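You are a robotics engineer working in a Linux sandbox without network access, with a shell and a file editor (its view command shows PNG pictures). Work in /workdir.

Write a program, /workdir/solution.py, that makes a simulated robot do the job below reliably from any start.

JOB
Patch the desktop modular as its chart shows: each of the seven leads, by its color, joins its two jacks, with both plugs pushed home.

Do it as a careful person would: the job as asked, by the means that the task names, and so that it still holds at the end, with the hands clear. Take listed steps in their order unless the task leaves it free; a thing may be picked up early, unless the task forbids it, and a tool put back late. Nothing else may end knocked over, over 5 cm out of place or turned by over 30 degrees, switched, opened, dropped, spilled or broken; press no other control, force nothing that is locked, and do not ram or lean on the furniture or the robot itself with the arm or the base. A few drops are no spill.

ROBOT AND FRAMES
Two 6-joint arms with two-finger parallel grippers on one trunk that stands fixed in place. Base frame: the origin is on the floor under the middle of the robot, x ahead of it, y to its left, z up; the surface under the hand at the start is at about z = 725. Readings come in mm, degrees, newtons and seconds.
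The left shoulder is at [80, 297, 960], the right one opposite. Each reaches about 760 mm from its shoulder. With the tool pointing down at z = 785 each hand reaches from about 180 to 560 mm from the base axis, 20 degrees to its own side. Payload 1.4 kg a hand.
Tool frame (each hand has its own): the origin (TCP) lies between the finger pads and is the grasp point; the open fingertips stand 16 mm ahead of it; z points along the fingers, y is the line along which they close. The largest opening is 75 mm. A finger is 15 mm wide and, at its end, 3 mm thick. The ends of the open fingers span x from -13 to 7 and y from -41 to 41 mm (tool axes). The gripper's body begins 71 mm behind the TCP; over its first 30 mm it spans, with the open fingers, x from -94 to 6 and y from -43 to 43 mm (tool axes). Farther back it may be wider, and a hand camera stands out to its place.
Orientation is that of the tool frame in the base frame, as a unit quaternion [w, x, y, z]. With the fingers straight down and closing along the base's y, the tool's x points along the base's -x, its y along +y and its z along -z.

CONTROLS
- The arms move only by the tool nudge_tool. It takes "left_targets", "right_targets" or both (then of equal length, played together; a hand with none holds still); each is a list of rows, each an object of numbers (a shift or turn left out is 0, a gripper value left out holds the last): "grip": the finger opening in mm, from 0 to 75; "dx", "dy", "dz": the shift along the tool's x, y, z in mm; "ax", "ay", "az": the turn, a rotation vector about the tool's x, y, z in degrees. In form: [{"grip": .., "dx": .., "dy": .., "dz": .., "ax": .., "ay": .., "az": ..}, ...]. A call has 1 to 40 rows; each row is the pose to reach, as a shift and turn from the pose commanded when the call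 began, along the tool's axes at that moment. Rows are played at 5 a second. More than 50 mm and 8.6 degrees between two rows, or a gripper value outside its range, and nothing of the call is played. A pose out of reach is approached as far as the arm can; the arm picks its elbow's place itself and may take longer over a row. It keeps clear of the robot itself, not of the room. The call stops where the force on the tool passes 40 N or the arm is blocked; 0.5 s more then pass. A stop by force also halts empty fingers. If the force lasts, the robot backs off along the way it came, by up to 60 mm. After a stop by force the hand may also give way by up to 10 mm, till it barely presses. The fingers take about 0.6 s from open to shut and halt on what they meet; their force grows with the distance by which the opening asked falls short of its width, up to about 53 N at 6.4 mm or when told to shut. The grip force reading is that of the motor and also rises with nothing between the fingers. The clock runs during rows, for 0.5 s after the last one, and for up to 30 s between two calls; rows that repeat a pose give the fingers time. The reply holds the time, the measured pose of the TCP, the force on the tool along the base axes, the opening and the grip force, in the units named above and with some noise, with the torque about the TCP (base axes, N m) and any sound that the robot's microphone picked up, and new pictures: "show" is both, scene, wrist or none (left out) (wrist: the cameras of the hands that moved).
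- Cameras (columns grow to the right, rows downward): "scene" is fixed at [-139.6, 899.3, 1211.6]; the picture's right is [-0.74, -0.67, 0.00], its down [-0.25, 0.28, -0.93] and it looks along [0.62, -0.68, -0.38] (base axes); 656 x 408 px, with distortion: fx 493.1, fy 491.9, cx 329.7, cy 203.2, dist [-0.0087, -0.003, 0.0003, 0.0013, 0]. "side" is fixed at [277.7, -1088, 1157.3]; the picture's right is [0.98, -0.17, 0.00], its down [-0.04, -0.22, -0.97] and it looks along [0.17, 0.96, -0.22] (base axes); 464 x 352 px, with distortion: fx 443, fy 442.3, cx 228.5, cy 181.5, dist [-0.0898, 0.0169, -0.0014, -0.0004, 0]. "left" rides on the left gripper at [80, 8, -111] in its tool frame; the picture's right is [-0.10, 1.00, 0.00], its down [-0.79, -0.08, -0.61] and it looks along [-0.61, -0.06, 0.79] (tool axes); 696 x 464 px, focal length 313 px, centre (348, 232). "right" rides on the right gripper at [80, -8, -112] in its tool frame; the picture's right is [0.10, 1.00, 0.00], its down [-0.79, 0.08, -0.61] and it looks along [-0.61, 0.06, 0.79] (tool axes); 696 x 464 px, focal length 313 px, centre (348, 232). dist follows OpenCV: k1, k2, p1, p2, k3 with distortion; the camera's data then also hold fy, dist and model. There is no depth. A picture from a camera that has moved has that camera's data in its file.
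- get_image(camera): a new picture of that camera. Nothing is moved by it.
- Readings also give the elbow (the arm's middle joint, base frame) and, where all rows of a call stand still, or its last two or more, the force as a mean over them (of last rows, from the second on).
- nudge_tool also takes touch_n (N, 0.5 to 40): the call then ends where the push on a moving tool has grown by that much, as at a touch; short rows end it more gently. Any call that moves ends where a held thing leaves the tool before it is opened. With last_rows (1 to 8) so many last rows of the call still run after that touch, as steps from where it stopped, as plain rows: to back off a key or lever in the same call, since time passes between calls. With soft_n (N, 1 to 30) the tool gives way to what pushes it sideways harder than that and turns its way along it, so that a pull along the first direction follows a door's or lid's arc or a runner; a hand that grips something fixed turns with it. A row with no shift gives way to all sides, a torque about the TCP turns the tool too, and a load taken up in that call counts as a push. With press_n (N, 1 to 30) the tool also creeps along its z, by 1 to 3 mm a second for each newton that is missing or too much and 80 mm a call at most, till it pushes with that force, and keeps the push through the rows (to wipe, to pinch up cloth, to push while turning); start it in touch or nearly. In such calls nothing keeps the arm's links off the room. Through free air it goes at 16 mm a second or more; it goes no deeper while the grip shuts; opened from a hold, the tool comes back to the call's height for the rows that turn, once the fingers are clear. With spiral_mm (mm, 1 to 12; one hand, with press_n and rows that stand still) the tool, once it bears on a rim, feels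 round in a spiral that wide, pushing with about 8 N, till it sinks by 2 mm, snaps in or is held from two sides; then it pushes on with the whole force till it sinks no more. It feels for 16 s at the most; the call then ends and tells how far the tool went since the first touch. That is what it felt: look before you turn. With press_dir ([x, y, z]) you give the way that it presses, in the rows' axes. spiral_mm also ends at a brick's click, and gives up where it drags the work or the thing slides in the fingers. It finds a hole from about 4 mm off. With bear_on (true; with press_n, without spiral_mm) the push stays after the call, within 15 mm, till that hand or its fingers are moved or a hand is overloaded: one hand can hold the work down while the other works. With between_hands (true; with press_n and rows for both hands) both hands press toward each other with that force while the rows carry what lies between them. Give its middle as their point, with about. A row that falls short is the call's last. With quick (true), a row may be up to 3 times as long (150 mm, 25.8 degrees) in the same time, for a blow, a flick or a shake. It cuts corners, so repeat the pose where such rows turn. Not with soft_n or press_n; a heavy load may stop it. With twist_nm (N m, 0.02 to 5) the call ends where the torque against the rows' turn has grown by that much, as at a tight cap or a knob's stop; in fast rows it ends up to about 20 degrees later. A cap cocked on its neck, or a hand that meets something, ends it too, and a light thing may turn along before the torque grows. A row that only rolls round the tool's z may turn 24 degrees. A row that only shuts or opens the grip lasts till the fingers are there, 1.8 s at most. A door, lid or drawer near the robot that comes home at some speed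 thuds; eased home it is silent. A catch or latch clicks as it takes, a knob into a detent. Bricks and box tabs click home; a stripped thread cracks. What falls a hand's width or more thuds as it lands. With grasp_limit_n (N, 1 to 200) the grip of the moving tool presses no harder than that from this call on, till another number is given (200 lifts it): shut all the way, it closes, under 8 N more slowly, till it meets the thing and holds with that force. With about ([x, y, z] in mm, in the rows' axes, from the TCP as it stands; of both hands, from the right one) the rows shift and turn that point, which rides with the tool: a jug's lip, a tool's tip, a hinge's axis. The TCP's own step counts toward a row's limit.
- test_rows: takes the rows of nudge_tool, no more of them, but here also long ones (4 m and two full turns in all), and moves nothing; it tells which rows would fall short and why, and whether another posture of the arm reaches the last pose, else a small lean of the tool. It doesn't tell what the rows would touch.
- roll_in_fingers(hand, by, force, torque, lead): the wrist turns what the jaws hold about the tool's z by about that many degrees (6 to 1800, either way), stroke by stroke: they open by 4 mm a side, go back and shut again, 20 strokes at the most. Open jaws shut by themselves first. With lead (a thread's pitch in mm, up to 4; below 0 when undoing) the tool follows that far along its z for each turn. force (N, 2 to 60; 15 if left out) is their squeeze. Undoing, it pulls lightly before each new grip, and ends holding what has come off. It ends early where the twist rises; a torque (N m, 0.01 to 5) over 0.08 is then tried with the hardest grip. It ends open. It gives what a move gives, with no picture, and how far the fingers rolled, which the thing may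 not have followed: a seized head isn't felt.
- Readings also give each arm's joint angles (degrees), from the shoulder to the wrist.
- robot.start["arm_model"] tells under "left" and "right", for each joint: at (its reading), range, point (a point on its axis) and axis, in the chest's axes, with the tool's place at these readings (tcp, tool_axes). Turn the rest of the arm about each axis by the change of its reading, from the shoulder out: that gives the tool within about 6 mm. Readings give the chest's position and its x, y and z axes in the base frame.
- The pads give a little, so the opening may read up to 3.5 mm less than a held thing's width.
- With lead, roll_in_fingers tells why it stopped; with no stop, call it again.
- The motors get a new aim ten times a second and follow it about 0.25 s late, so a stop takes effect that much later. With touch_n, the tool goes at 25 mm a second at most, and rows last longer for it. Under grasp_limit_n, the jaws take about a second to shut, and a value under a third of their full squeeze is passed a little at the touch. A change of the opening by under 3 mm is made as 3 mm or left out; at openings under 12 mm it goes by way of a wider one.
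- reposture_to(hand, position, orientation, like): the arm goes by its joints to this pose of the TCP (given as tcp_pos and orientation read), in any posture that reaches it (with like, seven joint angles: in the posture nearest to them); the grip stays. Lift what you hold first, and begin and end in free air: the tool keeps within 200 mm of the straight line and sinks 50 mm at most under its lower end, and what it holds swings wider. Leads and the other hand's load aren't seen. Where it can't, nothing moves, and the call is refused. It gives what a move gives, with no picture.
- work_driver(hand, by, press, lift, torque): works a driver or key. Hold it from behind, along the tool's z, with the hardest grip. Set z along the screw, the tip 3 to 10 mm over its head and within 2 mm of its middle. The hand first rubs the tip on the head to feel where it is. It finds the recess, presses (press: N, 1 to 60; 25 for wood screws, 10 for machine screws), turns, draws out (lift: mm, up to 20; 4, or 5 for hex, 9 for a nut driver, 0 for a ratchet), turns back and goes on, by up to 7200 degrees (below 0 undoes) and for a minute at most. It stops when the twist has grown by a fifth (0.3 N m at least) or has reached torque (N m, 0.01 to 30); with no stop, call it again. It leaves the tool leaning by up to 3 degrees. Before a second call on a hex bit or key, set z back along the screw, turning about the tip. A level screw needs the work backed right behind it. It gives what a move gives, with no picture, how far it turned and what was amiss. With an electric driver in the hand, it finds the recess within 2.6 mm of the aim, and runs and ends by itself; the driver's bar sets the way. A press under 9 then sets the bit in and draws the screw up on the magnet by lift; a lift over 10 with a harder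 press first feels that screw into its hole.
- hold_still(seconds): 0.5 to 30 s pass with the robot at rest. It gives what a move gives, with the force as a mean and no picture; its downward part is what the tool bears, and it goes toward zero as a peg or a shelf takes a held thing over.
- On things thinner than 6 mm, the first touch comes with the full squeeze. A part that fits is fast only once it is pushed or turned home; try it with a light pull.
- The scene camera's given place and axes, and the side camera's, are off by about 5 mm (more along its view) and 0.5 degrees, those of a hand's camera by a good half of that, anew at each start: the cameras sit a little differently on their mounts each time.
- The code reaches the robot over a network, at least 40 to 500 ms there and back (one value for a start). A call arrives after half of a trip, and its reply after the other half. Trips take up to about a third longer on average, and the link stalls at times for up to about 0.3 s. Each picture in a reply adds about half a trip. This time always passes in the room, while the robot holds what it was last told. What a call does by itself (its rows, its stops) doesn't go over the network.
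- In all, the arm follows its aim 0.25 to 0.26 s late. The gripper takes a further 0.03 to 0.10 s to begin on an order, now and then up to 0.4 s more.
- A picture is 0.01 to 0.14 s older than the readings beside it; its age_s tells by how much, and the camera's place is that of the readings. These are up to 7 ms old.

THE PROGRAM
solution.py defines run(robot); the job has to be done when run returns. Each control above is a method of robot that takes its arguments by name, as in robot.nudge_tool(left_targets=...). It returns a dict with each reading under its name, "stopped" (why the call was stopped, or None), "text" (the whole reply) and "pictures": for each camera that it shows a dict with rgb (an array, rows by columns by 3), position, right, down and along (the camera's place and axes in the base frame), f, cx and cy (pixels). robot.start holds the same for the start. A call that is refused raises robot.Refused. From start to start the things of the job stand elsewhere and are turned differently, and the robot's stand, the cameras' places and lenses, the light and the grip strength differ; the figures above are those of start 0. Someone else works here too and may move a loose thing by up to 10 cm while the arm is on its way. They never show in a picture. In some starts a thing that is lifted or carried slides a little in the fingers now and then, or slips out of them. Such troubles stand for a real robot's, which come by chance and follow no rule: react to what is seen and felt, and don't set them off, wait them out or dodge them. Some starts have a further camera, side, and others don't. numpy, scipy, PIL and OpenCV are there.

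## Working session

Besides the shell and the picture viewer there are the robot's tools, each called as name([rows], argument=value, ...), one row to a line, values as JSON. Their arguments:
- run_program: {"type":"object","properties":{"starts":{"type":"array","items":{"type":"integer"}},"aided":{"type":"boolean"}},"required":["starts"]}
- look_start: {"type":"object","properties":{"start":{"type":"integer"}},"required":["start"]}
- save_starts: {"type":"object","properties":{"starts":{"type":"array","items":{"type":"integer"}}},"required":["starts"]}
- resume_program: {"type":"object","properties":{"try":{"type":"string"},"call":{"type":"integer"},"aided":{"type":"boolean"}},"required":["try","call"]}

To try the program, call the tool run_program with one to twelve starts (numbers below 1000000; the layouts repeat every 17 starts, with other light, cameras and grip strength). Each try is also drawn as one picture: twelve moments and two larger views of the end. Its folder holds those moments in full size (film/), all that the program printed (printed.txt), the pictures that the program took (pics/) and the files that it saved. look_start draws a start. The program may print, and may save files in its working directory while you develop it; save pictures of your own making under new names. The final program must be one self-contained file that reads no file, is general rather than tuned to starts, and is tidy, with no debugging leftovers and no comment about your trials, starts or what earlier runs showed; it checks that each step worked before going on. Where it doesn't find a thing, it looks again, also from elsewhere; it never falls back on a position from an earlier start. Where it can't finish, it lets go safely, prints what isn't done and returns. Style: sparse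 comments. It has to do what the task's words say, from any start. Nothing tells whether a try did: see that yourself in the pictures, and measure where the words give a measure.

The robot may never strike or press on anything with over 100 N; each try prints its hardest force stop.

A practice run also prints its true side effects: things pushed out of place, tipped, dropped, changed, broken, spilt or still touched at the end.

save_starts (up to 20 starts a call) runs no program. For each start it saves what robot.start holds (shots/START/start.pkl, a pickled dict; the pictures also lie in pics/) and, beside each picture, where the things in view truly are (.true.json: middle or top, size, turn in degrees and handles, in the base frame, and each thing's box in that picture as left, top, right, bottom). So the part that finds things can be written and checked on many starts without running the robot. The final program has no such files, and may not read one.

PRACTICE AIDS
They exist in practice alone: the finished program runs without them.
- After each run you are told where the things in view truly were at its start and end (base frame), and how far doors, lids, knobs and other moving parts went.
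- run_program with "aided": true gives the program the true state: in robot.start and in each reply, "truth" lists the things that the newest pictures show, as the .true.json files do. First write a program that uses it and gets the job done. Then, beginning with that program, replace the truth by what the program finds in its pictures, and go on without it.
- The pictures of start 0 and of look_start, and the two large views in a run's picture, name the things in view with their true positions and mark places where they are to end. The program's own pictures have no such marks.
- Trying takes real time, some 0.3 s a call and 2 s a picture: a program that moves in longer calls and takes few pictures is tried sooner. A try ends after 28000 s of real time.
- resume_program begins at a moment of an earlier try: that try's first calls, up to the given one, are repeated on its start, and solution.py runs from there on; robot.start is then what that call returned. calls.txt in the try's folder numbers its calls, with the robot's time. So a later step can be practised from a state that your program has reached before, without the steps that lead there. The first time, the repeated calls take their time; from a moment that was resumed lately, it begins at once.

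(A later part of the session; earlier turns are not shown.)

```bash
cd /workdir && cat src/30_job.py src/15_plug.py
```

```text
class Bench:
    """The two arms, and what their cameras tell about the panel, the chart and the loose plugs."""

    def __init__(self, robot):
        self.left, self.right = self.arms = [Arm(robot, "left"), Arm(robot, "right")]
        self.survey = Survey(self.arms)
        self.print, self.active = None, self.right
        self.loose = {colour: [] for colour in COLOURS}
        self.chart, self.seated, self.snapped, self.home = {}, {}, set(), set()
        self.setbacks, self.grasps, self.picked_at, self.carrying = Counter(), 0, None, False

    @property
    def panel(self):
        return self.survey.panel

    @property
    def table(self):
        return self.panel.t[2] - FACE_HALF[1] + 1

    def park(self, arm):
        side = 1 if arm is self.left else -1
        arm.travel(Pose(tool_axes(0, 15 * DEG), [290, side * 440, 960]), 920)

    def use(self, arm):
        if self.active is not arm:
            self.park(self.active)
            self.active = arm
        return arm

    def facing(self, back, across, height, yaw=0.0, tilt=40.0, roll=0.0):
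        """A tool pose before the panel, with angles in degrees."""
        return self.panel @ Pose(tool_axes(yaw * DEG, tilt * DEG, roll * DEG), [-back, across, height - self.panel.t[2]])

    def find_panel(self):
        arm = self.use(self.left)
        for across in (170, 60, 280, 120, 230):
            arm.move(Pose(tool_axes(0, 40 * DEG), [330, across, 930]), step=35, rest=4, grip=0)
            view = arm.look()
            camera, seen = find_jack_grid(view)
            if seen.sum() >= 15:
                break
        else:
            raise Trouble("the synthesizer's panel was not found")
        self.survey.add(view, camera)
        for back, height in ((175, 895), (195, 905), (160, 880), (215, 920)):
            arm.move(self.facing(back, 0, height), rest=4)
            view = arm.look()
            camera, seen = find_jack_grid(view)
            if seen.all():
                break
        else:
            raise Trouble("not all jacks could be seen")
        self.print = PanelPrint(view, camera)
        arm.gains = white_balance(view, camera)
        self.survey.add(view, camera)

    def sight_panel(self, view, search=12.0):
        """The camera's pose in the panel's frame, or None."""
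        found = self.print.locate(view, self.panel.inv() @ view.pose, search)
        return found and found[0]

    def calibrate(self, arm, stations):
        views = []
        for station in stations:
            goal = self.facing(*station)
            if arm.slack(goal) < 0:
                continue
            self.use(arm).move(goal, step=35, rest=4, grip=75)
            view = arm.look()
            views.append(view)
            known = sum(sight[0] is arm for sight in self.survey.sights)
            guess = self.panel.inv() @ view.pose if known else find_jack_grid(view)[0]
            if guess is None:
                continue
            found = [self.print.locate(view, guess.shifted(Y * PITCH * shift)) for shift in (0, 1, -1)]
            if any(found):
                camera = max(filter(None, found), key=lambda match: match[1])[0]
                self.survey.add(view, camera)
                if not known:
                    arm.gains = white_balance(view, camera)
        if sum(sight[0] is arm for sight in self.survey.sights) < 3:
            raise Trouble(f"the {arm.side} hand's camera did not make out the panel")
        tips = find_fingertips(views)
        if tips is not None:
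            self.survey.tips.append((views[0], tips))
            self.survey.refit()
        log('calibrated', arm.side, len(self.survey.sights), tips is not None, self.survey.x[:3], self.survey.x[3] / DEG, arm.offset / DEG, arm.mount.t - arm.rated_mount.t)  #D

    def find_chart(self):
        arm, readings = self.use(self.left), []
        for back, across, height, yaw in ((30, 30, 1010, 0), (10, 0, 1025, 0), (30, 120, 1020, 0), (30, -60, 1020, 0),
                                          (60, 60, 1020, 20), (60, 60, 1020, -20), (100, 0, 1040, 0)):
            goal = self.facing(back, across, height, yaw, 65)
            if arm.slack(goal) > 0:
                arm.travel(goal, 990, rest=3, grip=0)
                reading = read_chart(arm.look())
                if reading and reading in readings:
                    arm.move(self.facing(140, across, 990, 0, 20), step=35)
                    return {jack: colour for colour, jacks in reading.items() for jack in jacks}
                readings.append(reading)
        raise Trouble("the chart could not be read")

    def prepare(self):
        """Find the panel, calibrate both arms on it and read the chart."""
        self.find_panel()
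        self.calibrate(self.left, [(170, 170, 900, -25, 35), (100, 190, 860, 0, 25, 15), (90, 60, 850, 10, 45),
                                   (90, -120, 850, 0, 30, -15), (170, -150, 900, 20, 35)])
        chart = self.find_chart()
        self.look_for(COLOURS, [self.panel([-115, across, 0]) for across in (350, 170)])
        self.calibrate(self.right, [(200, -200, 910, 20, 40), (190, -330, 900, 40, 35), (130, -230, 860, 0, 30, 15),
                                    (110, -170, 860, 20, 45), (160, -120, 890, 0, 25, -15), (220, -60, 920, 10, 40)])
        self.look_for(COLOURS, [self.panel([-115, -310, 0])])
        return chart

    def look_down(self, place, shift=0.0):
        """A view of the table round that place, or None if no arm reaches over it."""
        x, y, _ = self.panel.inv()(place)
        arms = sorted(self.arms, key=lambda arm: abs(place[1] - arm.chain.points[0, 1]) - 200 * (arm is self.active))
        for back, tilt in ((25, 5), (60, 15), (110, 25)):
            goal = self.facing(max(back - x, 70), y + shift, 885, 0, tilt)
            for arm in arms:
                if arm.slack(goal) > 0:
                    self.use(arm).travel(goal, rest=3, grip=GRIP_OPEN)
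                    return arm.look()
        return None

    def is_loose(self, view, colour, plug):
        """Whether a plug seen there lies outside the case and is none of the seated ones."""
        x, y, _ = self.panel.inv()(plug.at(PIN[1]))
        seated = [self.panel(JACKS[jack] - X * out) for jack in self.seated if self.seated[jack] == colour for out in (15, 28)]
        return ((x < 8 or abs(y) > FACE_HALF[0] and x < 150) and plug.at(MIDDLE)[2] < self.table + 50
                and all(np.linalg.norm(view.project(plug.at(MIDDLE)) - view.project(place)) > 10 for place in seated))

    def plugs_in(self, view, colour, guesses=()):
        """The loose plugs of that colour in the view."""
        fits = []
        for spot in [*spot_plugs(view, colour, self.table + 15), *guesses]:
            for guess in (spot, spot.reversed()):
                plug, found = fit_plug(view, guess, colour, lying(guess, self.table))
                cord = cord_ahead(view, plug.reversed(), colour) - cord_ahead(view, plug, colour)
                if found["barrel"] > 0.5: log('   cand', view.n, colour, self.panel.inv()(plug.point), round(plug.yaw / DEG), Q(found), round(cord, 2), has_colour(view, plug, colour))  #D
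                if convincing(found) and cord > -0.15 and self.is_loose(view, colour, plug) and has_colour(view, plug, colour):
                    fits.append((sum(found.values()) + 3 * cord + 0.3 * plug.way[0], plug))
        return distinct(plug for _, plug in sorted(fits, key=lambda fit: -fit[0]))

    def look_for(self, colours, places, shift=0.0):
        """Look at these places, and note the loose plugs of these colours."""
        for place in places:
            view = self.look_down(place, shift)
            for colour in colours if view else ():
                self.loose[colour] = distinct(self.plugs_in(view, colour) + self.loose[colour], 22)

    def find_plugs(self, colour):
        """Look afresh for the loose plugs of that colour: where they were, then all over the table."""
        wanted = 2 - list(self.seated.values()).count(colour)
        known, self.loose[colour] = [plug.at(MIDDLE) for plug in self.loose[colour]], []
        middle = np.mean(known, axis=0) if known else (self.picked_at or self.panel).t
        table = [self.panel([-back, across, 0]) for back in (110, 240) for across in np.arange(-450, 451, 150)]
        table.sort(key=lambda place: np.linalg.norm(place - middle))
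        for place, shift in [(place, shift) for shift in (0, 45) for place in known] + [(place, 0) for place in table]:
            self.look_for([colour], [place], shift)
            if len(self.loose[colour]) >= wanted:
                break
        if not self.loose[colour]:
            raise Trouble(f"no loose {colour} plug was found")
        return self.loose[colour]
# A plug's parts along its axis from the collar's face: from, to, radius at either end.
PIN = (0.0, 29.7, 2.9, 2.9)
COLLAR = (-3.0, 0.0, 7.2, 7.2)
BARREL = (-28.0, -3.0, 7.0, 7.0)
CONE = (-40.0, -28.0, 2.8, 4.1)
MIDDLE = np.mean(BARREL[:2])
CONTOURS = ("barrel", "cone", "pin", "front", "rear", "tip")
# Arcs that show on a plug seen from behind: place, radius, angles from the eye's side, and whether its colour ends there.
ARCS = [(CONE[0], 3.0, np.linspace(-80, 80, 7), False), (CONE[1], CONE[3], np.linspace(-80, 80, 9), False),
        (BARREL[0], 6.8, np.linspace(-70, 70, 13), False), (BARREL[1], BARREL[3], np.linspace(-55, 55, 11), True),
        (BARREL[0], BARREL[2], np.r_[-150:-100:5j, 100:150:5j], True)]


class Plug:
    """A plug's axis: the middle of its collar's face and the way its pin points."""

    def __init__(self, point, way):
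        self.point, self.way = np.array(point, float), unit(np.array(way, float))

    def at(self, distance):
        return self.point + np.multiply.outer(distance, self.way)

    def carried(self, pose):
        return Plug(pose(self.point), pose.R @ self.way)

    def reversed(self):
        return Plug(self.at(2 * MIDDLE), -self.way)

    def distance(self, other):
        return np.linalg.norm(self.at(MIDDLE) - other.at(MIDDLE))

    @property
    def yaw(self):
        return np.arctan2(self.way[1], self.way[0])

    def covers(self, eye, rays, *parts):
        """Which rays from the eye meet one of these parts."""
        start, pace = (eye - self.point) @ self.way, rays @ self.way + 1e-9
        off, drift = eye - self.at(start), rays - np.outer(pace, self.way)
        nearest = -(drift @ off) / (drift ** 2).sum(1)
        hit = np.zeros(len(rays), bool)
        for low, high, *radii in parts:
            along = np.clip(start + nearest * pace, low, high)
            gap = np.linalg.norm(off + drift * ((along - start) / pace)[:, None], axis=1)
            hit |= gap < np.interp(along, [low, high], radii)
        return hit

    def outline(self, eye):
        """Points of the contours seen from the eye, their tangents, points inside them, and their groups."""
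        toward = eye - self.at((eye - self.point) @ self.way)
        front, side = unit(toward), unit(np.cross(self.way, toward))
        rows = []
        for group, (low, high, *radii), count in (("barrel", BARREL, 12), ("cone", CONE, 5), ("pin", PIN, 8)):
            along = np.linspace(low + 1.5, high - 1.5, count)
            radius = np.interp(along, [low, high], radii)
            slope = (radii[1] - radii[0]) / (high - low)
            angle = np.arccos(np.clip((radius + slope * ((eye - self.at(along)) @ self.way)) / np.linalg.norm(toward), -1, 1))
            rows += [(group, s, r, sign * a, slope, s) for sign in (1, -1) for s, r, a in zip(along, radius, angle)]
        rows += [("front", BARREL[1], BARREL[3], a, None, BARREL[1] - 3) for a in np.linspace(-1.1, 1.1, 9)]
        rows += [("rear", BARREL[0], BARREL[2], a, None, BARREL[0] + 3) for a in np.linspace(0, 2 * np.pi, 24, False)]
        rows += [("tip", PIN[1], PIN[3] - 0.5, a, None, PIN[1] - 3) for a in np.linspace(0, 2 * np.pi, 12, False)]
        groups, along, radius, angle, slope, inner = map(np.array, zip(*rows))
        out = np.outer(np.cos(angle), front) + np.outer(np.sin(angle), side)
        slope = slope.astype(float)[:, None]
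        tangents = np.where(np.isnan(slope), np.cross(self.way, out), self.way + slope * out)
        inside = self.at(inner) + out * (radius * (groups == "front"))[:, None]
        return self.at(along) + out * radius[:, None], tangents, inside, groups


def plug_edges(view, plug, colour, reach):
    """Where the plug's contours are found in the picture: pixels, normals, groups and how clear each is."""
    eye = view.pose.t
    points, tangents, inside, groups = plug.outline(eye)
    pixels = view.project(points)
    normals = unit(view.project(points + 0.1 * tangents) - pixels + 1e-9)[:, ::-1] * [1, -1]
    normals *= np.sign(((pixels - view.project(inside)) * normals).sum(1))[:, None]
    metal = (groups == "pin") | (groups == "tip")
    outside = view.rays(pixels + 2 * normals)
    hidden = plug.covers(eye, outside, BARREL, CONE) | metal & plug.covers(eye, outside, COLLAR, PIN)
    shown = view.sees(pixels, 3) & (~hidden | (groups == "front"))

    steps = np.arange(-reach - 2.5, reach + 2.6, 0.5)
    profile = sample(view.smooth, pixels[:, None] + steps[:, None] * normals[:, None])
    change = np.linalg.norm(profile[:, 7:-3] - profile[:, 3:-7], axis=2)
    inner, outer = profile[:, :-10], profile[:, 10:]
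    gate = likeness(inner, colour, 70) - 0.8 * likeness(outer, colour, 0.95 * inner.max(axis=2) + 1)
    gate = np.where(metal[:, None], 1.0, gate.clip(0))
    steps = steps[5:-5]
    peak = np.pad((change[:, 1:-1] >= change[:, :-2]) & (change[:, 1:-1] > change[:, 2:]), ((0, 0), (1, 1)))
    score = peak * np.sqrt(change) * gate * np.exp(-0.5 * (steps / reach) ** 2)
    best = score.argmax(1).clip(1, len(steps) - 2)
    a, b, c = (change[np.arange(len(best)), best + k] for k in (-1, 0, 1))
    shift = steps[best] + 0.5 * np.clip((a - c) / (2 * (a - 2 * b + c) - 1e-6), -1, 1)
    clear = ramp(score.max(1), 2, 5) * np.where(metal, 0.6, 1.0) * shown
    return pixels + shift[:, None] * normals, normals, np.where(shown, groups, ""), clear


def fit_plug(view, guess, colour, prior):
    """The plug that best explains the view, and the share of each contour that was found.

    prior(plug) gives residuals in standard deviations."""
    across = np.linalg.svd(guess.way[None])[2][1:]

    def make(x):
        way = unit(guess.way + x[3:] @ across / 30)
        return Plug(guess.at(MIDDLE) + x[:3] - MIDDLE * way, way)

    def misses(x):
        return ((view.project(make(x).outline(view.pose.t)[0]) - pixels) * normals).sum(1)

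    x = np.zeros(5)
    for reach in (7, 4, 2.5, 2):
        pixels, normals, groups, clear = plug_edges(view, make(x), colour, reach)
        miss, pull = misses(x), prior(make(x))
        slopes = np.array([misses(x + step) - miss for step in np.eye(5) * 0.01]).T / 0.01
        pulls = np.array([prior(make(x + step)) - pull for step in np.eye(5) * 0.01]).T / 0.01
        change = np.zeros(5)
        for scale in (1.0, 0.5, 0.3, 0.25):
            trust = clear / np.sqrt(1 + ((miss + slopes @ change) / (scale * reach)) ** 2) / 0.8
            change = np.linalg.lstsq(np.vstack([slopes * trust[:, None], pulls]), -np.r_[miss * trust, pull], rcond=None)[0]
        x = x + change
    found = (clear > 0.3) & (np.abs(misses(x)) < 1.2)
    return make(x), {name: found[groups == name].sum() / max((groups == name).sum(), 3) for name in CONTOURS}


def relative_slopes(image, floor):
    """Each channel's gradient to the right and downward, in parts of the steepest one nearby."""
    slopes = np.stack([np.atleast_3d(cv2.Sobel(image, cv2.CV_32F, dx, 1 - dx, scale=1 / 8)) for dx in (1, 0)])
    return slopes / (cv2.dilate(np.sqrt((slopes ** 2).sum((0, 3))), np.ones((5, 5), np.uint8)) + floor)[..., None]


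def fit_held(view, colour, grasped):
    """The plug between the fingers, which may have slid or turned since it was grasped. All is in the tool's frame."""
    shading, tinting = relative_slopes(np.log(view.smooth + 15), 0.04), relative_slopes(tint_of(view.smooth, colour), 1.5)
    pitches, slides, lifts = grid = np.meshgrid(np.arange(-18, 18.1, 0.75), np.arange(-6, 6.1, 2), np.arange(-7, 5.1, 0.25), indexing="ij")
    up = np.cross(grasped.way, Y)

    def placed(pitch, slide, lift):
        way = turn(Y * pitch * DEG) @ grasped.way
        return Plug(grasped.at(MIDDLE + slide) + lift * up - MIDDLE * way, way)

    shifts = np.outer(slides[0], grasped.way) + np.outer(lifts[0], up)
    score = -3 * np.log1p(((pitches / 2.5) ** 2 + (slides / 1.5) ** 2 + ((lifts + 1) / 1.5) ** 2) / 4)
    for layer, pitch in zip(score, pitches[:, 0, 0]):
        plug = placed(pitch, 0, 0)
        side = unit(np.cross(plug.way, view.pose.t - plug.point))
        for along, radius, angles, coloured in ARCS:
            out = np.outer(np.cos(angles * DEG), np.cross(side, plug.way)) + np.outer(np.sin(angles * DEG), side)
            points = plug.at(along) + radius * out
            normals = unit(view.project(points + 0.1 * out) - view.project(points))
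            pixels = view.project(points + shifts[:, None])
            slope = sum(np.atleast_3d(sample(field, pixels)) * normal[:, None]
                        for field, normal in zip(tinting if coloured else shading, normals.T))
            layer += ((slope.clip(None, 0) if coloured else slope) ** 2).sum((1, 2)).reshape(layer.shape)
    weights = np.exp(score - score.max())
    log('  fit', np.round([np.average(values, weights=weights) for values in grid], 1), round(score.max(), 1))  #D
    return placed(*(np.average(values, weights=weights) for values in grid))


def lying(guess, table):
    """Prior for a plug that lies on the table or on something there."""
    def prior(plug):
        shift = plug.point - guess.point
        sunk = table + np.array([BARREL[2], BARREL[3], PIN[3]]) - plug.at(np.array([BARREL[0], 0, PIN[1]]))[:, 2]
        return np.r_[shift / [25, 25, 8], plug.way[2] / (4 * DEG), wrap(plug.yaw - guess.yaw) / (25 * DEG), sunk.clip(0)]
    return prior


def cord_ahead(view, plug, colour):
    """How far the lead's colour goes on from the barrel in the plug's own way, 0 to 1."""
    side, reach = unit(np.cross(plug.way, view.pose.t - plug.point)), np.arange(30, 64, 3.0)
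    light = 0.75 * np.median(sample(view.smooth, view.project(plug.at(np.arange(-25, -5)))).max(axis=1))
    points = plug.at(reach + MIDDLE)[:, None] + np.multiply.outer(np.outer(0.3 * reach - 5, np.linspace(-1, 1, 21)), side)
    like = likeness(sample(view.smooth, view.project(points), cv2.BORDER_CONSTANT), colour, light)
    return like.max(axis=1).mean()


def distinct(plugs, apart=13):
    kept = []
    for plug in plugs:
        if all(plug.distance(other) > apart for other in kept):
            kept.append(plug)
    return kept


def spot_plugs(view, colour, level):
    """Rough places of the plugs of that colour that lie at about that level."""
    ground = cv2.morphologyEx(view.smooth.max(axis=2), cv2.MORPH_OPEN, np.ones((45, 45), np.uint8))
    like = likeness(view.smooth, colour, np.clip(2.1 * ground, 70, 170))
    mask = cv2.morphologyEx((like > 0.5).astype(np.uint8), cv2.MORPH_CLOSE, np.ones((3, 3), np.uint8))
    depth = cv2.GaussianBlur(cv2.distanceTransform(mask, cv2.DIST_L2, 5), (0, 0), 1.0)
    pixels = np.argwhere((depth > 2.5) & (depth >= cv2.dilate(depth, np.ones((9, 9)))))[:, ::-1]
    middles = view.on_level(pixels, level)
    distance = (middles - view.pose.t) @ view.pose.R[:, 2]
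    radius = depth[pixels[:, 1], pixels[:, 0]] * distance / view.f
    # Along and across from the barrel's middle, and how much the colour is expected there.
    along, across, weight = np.array([(s, y, 1.0) for s in (-10, -3, 3, 10) for y in (-5, 0, 5)]
                                     + [(s, 0, 1.0) for s in (-18, -22, -26, -31)]
                                     + [(s, 0, -1.0 if COLOURS[colour] else -0.2) for s in (25, 30, 35, 40)]
                                     + [(s, y, -1.0) for s in (-30, -23, 24, 30) for y in (-6, 6)]
                                     + [(s, y, -0.5) for s in (-10, 0, 10) for y in (-10.5, 10.5)]).T
    ways = np.array([heading(yaw) for yaw in np.arange(0, 360, 6) * DEG])[:, None]
    spots = []
    for middle in middles[(radius > 3.8) & (radius < 12) & (distance < 480)]:
        sides = unit(np.cross(ways, view.pose.t - middle))
        centres = middle + ways * np.arange(-12, 13, 3.0)[:, None]
        places = centres[:, :, None] + (ways * along[:, None] + sides * across[:, None])[:, None]
        score = sample(like, view.project(places).reshape(-1, len(weight), 2), cv2.BORDER_CONSTANT) @ weight
        best = np.unravel_index(score.argmax(), centres.shape[:2])
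        if score.max() > 8:
            way = ways[best[0], 0]
            spots.append((score.max(), Plug(centres[best] - MIDDLE * way, way)))
    return distinct(plug for _, plug in sorted(spots, key=lambda spot: -spot[0]))


def convincing(found):
    return found["barrel"] > 0.6 and sum(found.values()) - found["barrel"] > 2.4


def has_colour(view, plug, colour):
    """Whether the shaded parts of the plug, which glare has not changed, are nearest to that colour."""
    if COLOURS[colour] is None:
        return True
    side = unit(np.cross(plug.way, view.pose.t - plug.point))
    points = plug.at(np.arange(-32, -6, 1.5))[:, None] + np.outer(np.linspace(-6, 6, 13), side)
    colours = sample(view.smooth, view.project(points.reshape(-1, 3)))
    colours = colours[likeness(colours, colour, 0) > 0.5]
    if len(colours) < 20:
        return False
    doubts = hue_doubts(hsv(np.median(colours[np.argsort(colours[:, 1])[:len(colours) // 3]], axis=0))[0])
    return min(doubts, key=doubts.get) == colour
```

```bash
cd /workdir && cat src/40_patch.py
```

```text
GRIP_OPEN = 26.0
GRIP_TILT = 35 * DEG
STEEPEST_GRIP = 41 * DEG
LOWEST_FINGER_POINT = np.array([5.0, 0, 16])
# The tip's depth beyond the jack's first spring, and the most that the collar of a plug at home seems to stand off.
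CAUGHT_DEPTH = 12.0
HOME_WITHIN = 1.8
# Roll, pitch and yaw (degrees) of the sway that keeps a plug from binding in its jack.
SWAY = np.array([[4, -2, 0], [-4, 0, 2], [4, 1.5, 0], [-4, 0, -2], [0, 0, 0]])

# How a lying plug is taken: the fingers' tilt, how far behind the collar, and their turn against the plug.
Grip = namedtuple("Grip", "tilt back twist", defaults=(22.0, 0.0))


def grasp_pose(plug, grip):
    """The tool pose that takes a lying plug, with the fingertips just at the ground."""
    pitch = np.arcsin(plug.way[2])
    axes = tool_axes(plug.yaw + grip.twist, min(grip.tilt + max(pitch, pitch / 2), STEEPEST_GRIP))
    return Pose(axes, plug.at(-grip.back) - Z * 6.5 - axes @ LOWEST_FINGER_POINT)


def hand_points(opening):
    """Points all over the outer faces of the fingers and the gripper's body, in the tool's frame."""
    heights = np.arange(16, -101, -5.0)
    fronts = np.interp(heights, [-50, -38, -26, 16], [-95, -65, -47, -8])
    widths = np.minimum(opening / 2 + 3 + 0.29 * (16 - heights), 43)
    return np.array([(x, side * width, z) for z, front, width in zip(heights, fronts, widths)
                     for x in np.linspace(front, 5, 8) for side in (-1, 0, 1)])


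def swayed(pose, pivot, degrees):
    return Pose(turn(degrees * DEG), pivot) @ pose.shifted(-pivot)


def holds_plug(arm):
    return 9 < arm.width < 16


class Patcher(Bench):
    """Moves plugs from the table into jacks."""

    def clearance(self, pose, opening, jacks=()):
        """How far the hand stays from the case and from the plugs in these jacks."""
        points = (self.panel.inv() @ pose)(hand_points(opening))
        room = np.max([-points[:, 0], np.abs(points[:, 1]) - FACE_HALF[0] - 10, points[:, 2] - FACE_HALF[1]], axis=0).min()
        for jack in jacks:
            off = points - JACKS[jack]
            off[:, 0] -= np.clip(off[:, 0], BARREL[0] + 5, 0)
            room = min(room, np.linalg.norm(off, axis=1).min() - BARREL[2])
        return room

    def roll_for(self, jack):
        """The lean that keeps the fingers off the plugs in the row above."""
        sides = [JACKS[other, 1] - JACKS[jack, 1] for other in self.seated if JACKS[other, 2] > JACKS[jack, 2]]
        return sum(np.sign(side) * (42 - abs(side)) * DEG for side in sides if abs(side) < PITCH)

    def grip_for(self, jack):
        """A leaning hand needs more tilt to pass under the case's edge."""
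        return Grip(min(GRIP_TILT + 0.25 * abs(self.roll_for(jack)), STEEPEST_GRIP))

    def aimed(self, panel, jack, held, depth):
        """The tool pose that has the held plug's tip that deep in the jack."""
        side = unit(Y - held.way * held.way[1])
        axes = panel.R @ turn(X * self.roll_for(jack)) @ np.array([held.way, side, np.cross(held.way, side)])
        return Pose(axes, panel(JACKS[jack] + X * depth) - axes @ held.at(PIN[1]))

    @staticmethod
    def tip(arm, panel, jack, held):
        """The held plug's tip, measured from the jack's mouth."""
        return panel.inv()(arm.pose(held.at(PIN[1]))) - JACKS[jack]

    def ease_at_jack(self, arm, jack):
        """The degrees to spare in the arm's joints for plugging that jack."""
        plug = Plug([0, 0, 0], X)
        held = plug.carried(grasp_pose(plug, self.grip_for(jack)).inv())
        poses = (self.aimed(self.panel, jack, held, 25), self.aimed(self.panel, jack, held, -25).shifted(Z * 80),
                 self.flat_grasp(self.panel, jack, -5, 0))
        return min(map(arm.slack, poses)) / DEG

    def ease_at_plug(self, arm, plug, grip):
        """The degrees to spare in the arm's joints, or the mm round the hand, for taking that plug."""
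        grasp = grasp_pose(plug, grip)
        return min(arm.slack(grasp) / DEG, arm.slack(grasp.shifted(Z * 60)) / DEG,
                   *(self.clearance(grasp.shifted(Z * height), GRIP_OPEN, self.seated) for height in (0, 25, 50)))

    def hover(self, arm, colour, plug, grip):
        """Bring the open fingers over the plug, following it if it has moved; returns it as seen from there."""
        for _ in range(4):
            self.use(arm).travel(grasp_pose(plug, grip).shifted(Z * 50), 850, rest=3, grip=GRIP_OPEN)
            view = arm.look()
            seen = min(self.plugs_in(view, colour, [plug]), key=plug.distance, default=None)
            if seen is None:
                break
            log(' hover', view.n, colour, self.panel.inv()(seen.point), 'yaw', round(seen.yaw / DEG, 1), 'pitch', round(seen.way[2] / DEG, 1), 'moved', seen.point - plug.point, 'ease', self.ease_at_plug(arm, seen, grip))  #D
            self.loose[colour] = distinct([seen] + self.loose[colour], 22)
            if self.ease_at_plug(arm, seen, grip) < -4:
                break
            if seen.distance(plug) < 20 and abs(wrap(seen.yaw - plug.yaw)) < 15 * DEG:
                return seen
            plug = seen
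        raise Trouble(f"the {colour} plug is not where it was seen")

    def pick(self, arm, colour, plug, grip):
        """Grasp and lift the plug; returns its place in the tool's frame."""
        plug = self.hover(arm, colour, plug, grip)
        grasp = self.picked_at = grasp_pose(plug, grip)
        arm.move(grasp.shifted(Z * 16), step=12)
        arm.creep(grasp.shifted(Z * 11))
        arm.settle(grasp.shifted(Z * 6), tolerance=1.5, tries=4)
        log('  above', arm.pose.error_to(grasp)[:3], arm.force)  #D
        for height in (3, 0, -0.5):
            arm.creep(grasp.shifted(Z * height))
            if arm.pose.t[2] < grasp.t[2] + 1:
                break
        log('  down', arm.pose.error_to(grasp)[:3], arm.force)  #D
        arm.set_grip(0)
        self.grasps += 1
        log('  closed', arm.width, arm.pose.error_to(grasp)[:3], arm.force)  #D
        if not 3 < arm.width < 16:
            raise Trouble(f"the fingers missed the {colour} plug")
        self.carrying, held = True, plug.carried(arm.pose.inv())
        arm.move(arm.pose.shifted(Z * 30), step=10, rest=0)
        return Plug(held.point * [1, 0, 1], held.way * [1, 0, 1])

    def local_panel(self, view):
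        """The panel's pose as the arm's readings have it near the view's place."""
        camera = self.sight_panel(view)
        log('  local', bool(camera), camera and (view.pose @ camera.inv())(camera.t * [0, 1, 0]) - self.panel(camera.t * [0, 1, 0]))  #D
        return view.pose @ camera.inv() if camera else self.panel

    def check(self, arm, colour, grasped):
        """The panel's pose and the plug's place in the fingers, seen afresh."""
        if not holds_plug(arm):
            raise Trouble(f"the {colour} plug has slipped in the fingers")
        view = arm.look()
        held = fit_held(view.from_pose(arm.mount), colour, grasped)
        log('  held', view.n, arm.width, 'pred', grasped.at(-20), grasped.at(30), 'seen', held.at(-20), held.at(30))  #D
        return self.local_panel(view), held

    def approach(self, arm, panel, jack, held, depths):
        """Creep toward the jack, pausing where the tip strays from its axis."""
        for depth in depths:
            for _ in range(3):
                arm.creep(self.aimed(panel, jack, held, depth))
                log('   creep', depth, self.tip(arm, panel, jack, held), arm.force)  #D
                if depth >= 0 or np.linalg.norm(self.tip(arm, panel, jack, held)[1:]) < 1.5 - 0.3 * depth:
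                    break

    def insert(self, arm, colour, grasped, jack):
        """Carry the held plug to the jack and push it in far enough to stay there."""
        panel, start = self.panel, arm.pose
        above = self.aimed(panel, jack, grasped, -35)
        above = above.shifted(Z * (860 - above.t[2]))
        onward = start.moved(start.error_to(above) * 0.2)
        arm.move(onward.shifted(Z * (860 - onward.t[2])), above, self.aimed(panel, jack, grasped, -26), step=20, rest=2)
        panel, held = self.check(arm, colour, grasped)
        for miss in ((0, 0), (0, 0), (0, 1.5), (2, 0), (-2, 0), (0, -2), (0, 3)):
            if self.clearance(self.aimed(self.panel, jack, held, CAUGHT_DEPTH + 2), 13) < -2:
                raise Trouble(f"the {colour} plug has turned in the fingers")
            self.approach(arm, panel, jack, held, (-22, -18, -14, -10.5, -7.5))
            before = self.tip(arm, panel, jack, held)  #D
            panel, held = self.check(arm, colour, grasped)
            log('  NEAR', before, self.tip(arm, panel, jack, held))  #D
            if self.enter(arm, panel.shifted(panel.R @ np.r_[0, miss] + 0.4 * Z), jack, held):
                for _ in range(3):
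                    self.push_in(arm, panel, jack, held, 15, CAUGHT_DEPTH + 2)
                    before = self.tip(arm, panel, jack, held)  #D
                    panel, held = self.check(arm, colour, grasped)
                    log('  CAUGHT', before, self.tip(arm, panel, jack, held), (panel.R.T @ arm.pose.R @ held.way)[1:] / DEG)  #D
                    depth, *off = self.tip(arm, panel, jack, held)
                    if np.linalg.norm(off) > 3.5 or depth < 3:
                        break
                    if depth > CAUGHT_DEPTH:
                        return
            arm.relax()
            arm.move(self.aimed(panel, jack, held, -26), step=6)
        raise Trouble(f"the {colour} plug did not go into its jack")

    def enter(self, arm, panel, jack, held):
        """Set the tip gently on the jack and sway it into the mouth; tells whether it went in."""
        ahead, mouth = panel.R[:, 0], panel(JACKS[jack])
        self.approach(arm, panel, jack, held, (-5, -2.5, 0))
        log('  TOUCH', self.tip(arm, panel, jack, held))  #D
        arm.push([arm.pose], ahead, arm.pose(held.at(PIN[1])), 3 * ahead)
        for force in (3, 4, 5, None):
            depth, *off = self.tip(arm, panel, jack, held)
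            log('   press', force, self.tip(arm, panel, jack, held), arm.force)  #D
            if depth > 4.5 or np.linalg.norm(off) > 5 or not force:
                break
            goal = self.aimed(panel, jack, held, max(depth, 0) + 0.5)
            arm.push([swayed(goal, mouth, panel.R @ sway) for sway in SWAY], ahead, mouth, force * ahead)
        log('  ENTER', depth > 3.5 and np.linalg.norm(off) < 5, self.tip(arm, panel, jack, held))  #D
        return depth > 3.5 and np.linalg.norm(off) < 5

    def push_in(self, arm, panel, jack, held, most, enough=np.inf):
        """Push the held plug on with growing force, swaying it where it sticks, until it is deep enough or snaps home."""
        ahead, mouth, snaps, force, stuck = panel.R[:, 0], panel(JACKS[jack]), arm.snaps, 5.0, False
        for _ in range(30):
            depth = self.tip(arm, panel, jack, held)[0]
            goal = self.aimed(panel, jack, held, depth + 3 - 0.15 * force)
            # The arm bends under the push and would let the tip sag.
            sways = [panel.R @ (sway - Y * 0.08 * force) for sway in (SWAY if stuck else SWAY[-1:])]
            went = arm.push([swayed(goal, mouth, sway) for sway in sways], ahead, mouth, force * (ahead - 0.05 * Z))
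            log('   home', force, stuck, self.tip(arm, panel, jack, held), arm.force, panel.R.T @ goal.error_to(arm.pose)[3:] / DEG)  #D
            reached = self.tip(arm, panel, jack, held)[0]
            stuck = reached < depth + 1.2
            force += 2.5 * stuck
            if not went or arm.snaps > snaps or reached - 0.2 * force > enough or force > most:
                break
        arm.relax()
        log('  HOME', arm.snaps > snaps, jack, force, self.tip(arm, panel, jack, held), arm.force)  #D
        if arm.snaps > snaps:
            self.snapped.add(jack)

    def let_go(self, arm, opening=GRIP_OPEN):
        self.carrying = False
        arm.set_grip(opening)

    def release(self, arm, jack):
        self.let_go(arm, GRIP_OPEN - 4)
        pose, ahead = arm.pose, self.panel.R[:, 0]
        up = self.panel.R @ turn(X * self.roll_for(jack))[:, 2]
        arm.move(pose.shifted(20 * up - 14 * ahead), pose.shifted(70 * up - 35 * ahead), step=12, rest=0)

    def flat_grasp(self, panel, jack, gap, flatter):
        """A grasp of a plug that stands in its jack, with the fingers lying flat enough for a firm push."""
        roll, tilt = self.roll_for(jack), (58 if JACKS[jack, 2] > 0 else 50) + flatter
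        return panel @ Pose(tool_axes(0, tilt * DEG, roll), JACKS[jack] + turn(X * roll) @ [-gap - 26, 0, 6])

    def push_home(self, arm, panel, jack, gap, attempt):
        """Grasp the plug anew and push it home."""
        grasp = self.flat_grasp(panel, jack, gap, 2 * attempt)
        up, ahead = panel.R @ turn(X * self.roll_for(jack))[:, 2], panel.R[:, 0]
        arm.move(grasp.shifted(70 * up - 30 * ahead), grasp.shifted(16 * up - 4 * ahead), step=14, grip=GRIP_OPEN)
        arm.settle(grasp)
        arm.set_grip(0)
        self.grasps += 1
        log('  regrasp', arm.width, arm.pose.error_to(grasp)[:3], arm.force)  #D
        if holds_plug(arm):
            self.push_in(arm, panel, jack, Plug(JACKS[jack] - X * gap, X).carried(arm.pose.inv() @ panel), 25)
        self.release(arm, jack)

    def gap(self, view, panel, jack):
        """How far the collar of that jack's plug stands from the panel, or None if it is not made out."""
        view = view.from_pose(panel.inv() @ view.pose)
        fits = [fit_plug(view, Plug(JACKS[jack] - X * gap, X), self.seated[jack],
                         lambda plug: np.r_[(plug.point[0] + gap) / 10, (plug.at(10) - JACKS[jack])[1:] / 0.7, plug.way[1:] / 0.03])
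                for gap in (0, 6, 12, 18, 24)]
        plug, found = max(fits, key=lambda fit: sum(fit[1][part] for part in ("barrel", "front", "rear", "cone")))
        log(' GAP', view.n, self.seated[jack], jack, plug.point - JACKS[jack], Q(found), self.is_empty(view, jack))  #D
        return -plug.point[0] if found["barrel"] > 0.5 and found["front"] + found["rear"] + found["cone"] > 1.6 else None

    @staticmethod
    def is_empty(view, jack):
        return any(np.linalg.norm(dark_spots(view)[:, :2] - view.project(JACKS[jack]), axis=1) < 2.5)

    def inspect(self, arm, jack):
        """The gap of that jack's plug, or None if no view shows it, and the panel's pose there."""
        panel, empty = self.panel, 0
        for back, aside, height, yaw, tilt in ((65, 0, 870, 0, 22), (75, 45, 875, -15, 30), (75, -45, 875, 15, 30), (80, 0, 870, 0, 32)):
            goal = self.facing(back, JACKS[jack, 1] + aside, height, yaw, tilt)
            if arm.slack(goal) < 0:
                continue
            self.use(arm).travel(goal, 860, rest=3, grip=60)
            view = arm.look()
            panel = self.local_panel(view)
            gap = self.gap(view, panel, jack)
            if gap is not None:
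                return gap, panel
            empty += self.is_empty(view.from_pose(panel.inv() @ view.pose), jack)
        if empty:
            self.snapped.discard(jack)
            raise Trouble(f"the {self.seated.pop(jack)} plug has come out of its jack")
        return None, panel

    def secure(self, arm, jack):
        """Push that jack's plug home, until it has been heard and is seen to be."""
        for attempt in range(5):
            gap, panel = self.inspect(arm, jack)
            if gap is not None and gap > 2 * HOME_WITHIN:
                self.snapped.discard(jack)
            flush = gap is not None and gap < HOME_WITHIN
            if jack in self.snapped and (flush or gap is None) or flush and attempt > 2:
                self.home.add(jack)
                return
            if attempt < 4:
                self.push_home(arm, panel, jack, 12 if gap is None else gap, attempt)
        raise Trouble(f"a {self.seated[jack]} plug does not go home")

    def lay_down(self, arm, pose):
        """Lower the fingers from above that pose until they meet the ground, and let go."""
        arm.travel(pose.shifted(Z * 24), 840)
        for height in range(20, -5, -4):
            arm.creep(pose.shifted(Z * height))
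            log('   lay', height, arm.pose.error_to(pose)[:3], arm.force)  #D
            if arm.pose.t[2] > pose.t[2] + height + 4.5:
                break
        arm.relax()
        self.let_go(arm)
        arm.move(arm.pose.shifted(Z * 60), step=15)

    def free_place(self, colour, plug, giver, grip, taker):
        """A clear spot near the plug, within its cord's reach, that suits both arms; as the plug would lie there."""
        anchors = [self.panel(JACKS[jack]) for jack in self.seated if self.seated[jack] == colour]
        middle = np.clip(plug.point[1], -60, 60) if giver is not taker else plug.point[1]
        views = [self.look_down(np.array([self.panel.t[0] - back, middle, 0])) for back in (110, 190)]
        footprint = np.array([(x, y, 0) for x in np.arange(-60, 41, 2.5) for y in np.arange(-30, 31, 2.5)])
        options = []
        for back, aside, view in product(range(70, 230, 10), range(-200, 201, 20), filter(None, views)):
            place = Plug([self.panel.t[0] - back, middle + aside, self.table + 7], X)
            pixels = view.project(place.point + footprint)
            if view.sees(pixels).all() and self.panel.inv()(place.point)[0] < -80:
                colours = sample(view.smooth, pixels)
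                shades = colours / (colours.sum(1, keepdims=True) + 30)
                clutter = np.percentile(np.linalg.norm(shades - np.median(shades, axis=0), axis=1), 98)
                strain = sum(max(np.linalg.norm(place.point - anchor) - 230, 0) for anchor in anchors)
                options.append((clutter * 20 + place.distance(plug) / 300 + strain / 20, place))
        for cost, place in sorted(options, key=lambda option: option[0]):
            turned = [Plug(place.point, heading(yaw * DEG)) for yaw in (-40, 0, 40)]
            if self.ease_at_plug(giver, place, grip) > 0 and all(self.ease_at_plug(taker, other, Grip(GRIP_TILT)) > 5 for other in turned):
                log(' place', place.point, self.panel.inv()(place.point), cost)  #D
                return place
        raise Trouble("there is no free spot that both arms reach")

    def relay(self, colour, plug, taker):
        """Lay the plug where the taker can grasp it well."""
        def merit(way):
            arm, grip = way
            awkward = abs(grip.tilt - GRIP_TILT) / (10 * DEG) + (grip.back - 22) / 3 + abs(grip.twist) / (8 * DEG)
            return min(self.ease_at_plug(arm, plug, grip), 10) - awkward + 0.5 * (arm is taker)

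        grips = [Grip(tilt * DEG, back, twist * DEG) for tilt, back, twist in product((10, 22, 35, 41), (22, 33), (-15, 0, 15))]
        arm, grip = max(product(self.arms, grips), key=merit)
        log(' relay', arm.side, grip.tilt / DEG, grip.back, grip.twist / DEG, self.ease_at_plug(arm, plug, grip))  #D
        if self.ease_at_plug(arm, plug, grip) < -4:
            raise Trouble(f"no arm reaches the {colour} plug")
        place = self.free_place(colour, plug, arm, grip, taker)
        self.pick(arm, colour, plug, grip)
        self.lay_down(arm, grasp_pose(place, grip._replace(twist=0)))
        self.loose[colour] = [place] + [other for other in self.loose[colour] if other.distance(plug) > 22]

    def patch(self, colour, jacks):
        """Put one loose plug of that colour into one of these jacks, or bring it nearer to that."""
        plugs = self.find_plugs(colour)
        plugs.sort(key=lambda plug: abs(self.panel.inv()(plug.point)[1] - JACKS[jacks, 1].mean()))
        plug = plugs[self.setbacks[colour] // 2 % len(plugs)]
        spans = {jack: max(np.linalg.norm(self.panel(JACKS[jack])[:2] - other.point[:2]) for other in plugs) for jack in jacks}
        jack = max(jacks, key=lambda jack: spans[jack] if spans[jack] < 290 else -spans[jack])
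        ways = {(arm, grip): min(self.ease_at_jack(arm, jack), self.ease_at_plug(arm, plug, grip) - 2 * index, 20)
                for arm in self.arms for index, grip in enumerate((self.grip_for(jack), Grip(STEEPEST_GRIP)))}
        arm, grip = way = max(ways, key=lambda way: ways[way] + 5 * (way[0] is self.active and ways[way] > 0))
        log('PATCH', round(max(a.reply.get('clock', 0) for a in self.arms)), colour, jack, arm.side, self.panel.inv()(plug.point), round(plug.yaw / DEG), [round(r) for r in ways.values()], 'roll', round(self.roll_for(jack) / DEG))  #D
        if ways[way] <= 0:
            self.relay(colour, plug, self.arm_for(jack))
            return
        self.insert(arm, colour, self.pick(arm, colour, plug, grip), jack)
        self.loose[colour] = [other for other in plugs if other is not plug] or [plug]
        self.seated[jack] = colour
        self.release(arm, jack)
        self.secure(arm, jack)

    def arm_for(self, jack):
        return max(self.arms, key=lambda arm: min(self.ease_at_jack(arm, jack), 15) + 3 * (arm is self.active))

    def recover(self):
        """Lay a held plug back where it was taken, and raise the open hand."""
        arm = self.active
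        try:
            arm.relax()
            if self.carrying and arm.width > 3:
                arm.move(arm.pose.shifted(-30 * self.panel.R[:, 0]), step=10)
                self.lay_down(arm, self.picked_at)
        except Trouble as trouble:
            print(trouble)
        self.let_go(arm)
        arm.play(arm.route([arm.pose.shifted(Z * max(10, 860 - arm.pose.t[2]) - 20 * self.panel.R[:, 0])], 15)[1:])

    def next_lead(self):
        """The colour to do next and its jacks that are not done, or None.

        A plug in the upper row is in the way of the jack below it, so that one comes first."""
        jacks = {}
        for jack, colour in self.chart.items():
            if jack not in self.home and self.setbacks[colour] < 8:
                jacks.setdefault(colour, []).append(jack)

        def empty(jack):
            return jack in self.chart and jack not in self.seated

        def urgency(colour):
            hinders = any(empty(jack) and empty(jack + 9) and self.chart[jack + 9] != colour for jack in jacks[colour])
            frees = any(empty(jack) and empty(jack - 9) for jack in jacks[colour])
            places = [abs(self.panel.inv()(plug.point)[1]) for plug in self.loose[colour]]
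            return self.setbacks[colour] // 4, hinders, colour not in self.seated.values(), not frees, min(places, default=500)

        return min(jacks.items(), key=lambda item: urgency(item[0]), default=None)

    def review(self):
        """Look over all plugs once more; those that do not seem home are no longer counted as such."""
        gaps = {jack: [] for jack in self.home}
        for across in (-140, -50, 50, 140):
            goal = self.facing(75, across, 880, 0, 26)
            arm = self.use(max(self.arms, key=lambda arm: min(arm.slack(goal), 5 * DEG) + DEG * (arm is self.active)))
            arm.travel(goal, rest=3, grip=75)
            view = arm.look()
            panel = self.local_panel(view)
            for jack in gaps:
                gap = self.gap(view, panel, jack) if abs(JACKS[jack, 1] - across) < 100 else None
                gaps[jack] += [] if gap is None else [gap]
        log('REVIEW', {jack: np.round(seen, 1).tolist() for jack, seen in gaps.items()})  #D
        self.home = {jack for jack, seen in gaps.items() if seen and np.median(seen) < HOME_WITHIN}

    def work(self):
        self.chart = self.prepare()
        reviewed = None
        for _ in range(100):
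            colour, jacks = self.next_lead() or (None, [])
            seated = [jack for jack in jacks if jack in self.seated]
            try:
                if seated:
                    self.secure(self.arm_for(seated[0]), seated[0])
                elif jacks:
                    self.patch(colour, jacks)
                elif reviewed != self.grasps:
                    reviewed = self.grasps
                    self.review()
                else:
                    return
            except Trouble as trouble:
                log('TROUBLE', trouble)  #D
                self.setbacks[colour] += 1
                self.recover()
```

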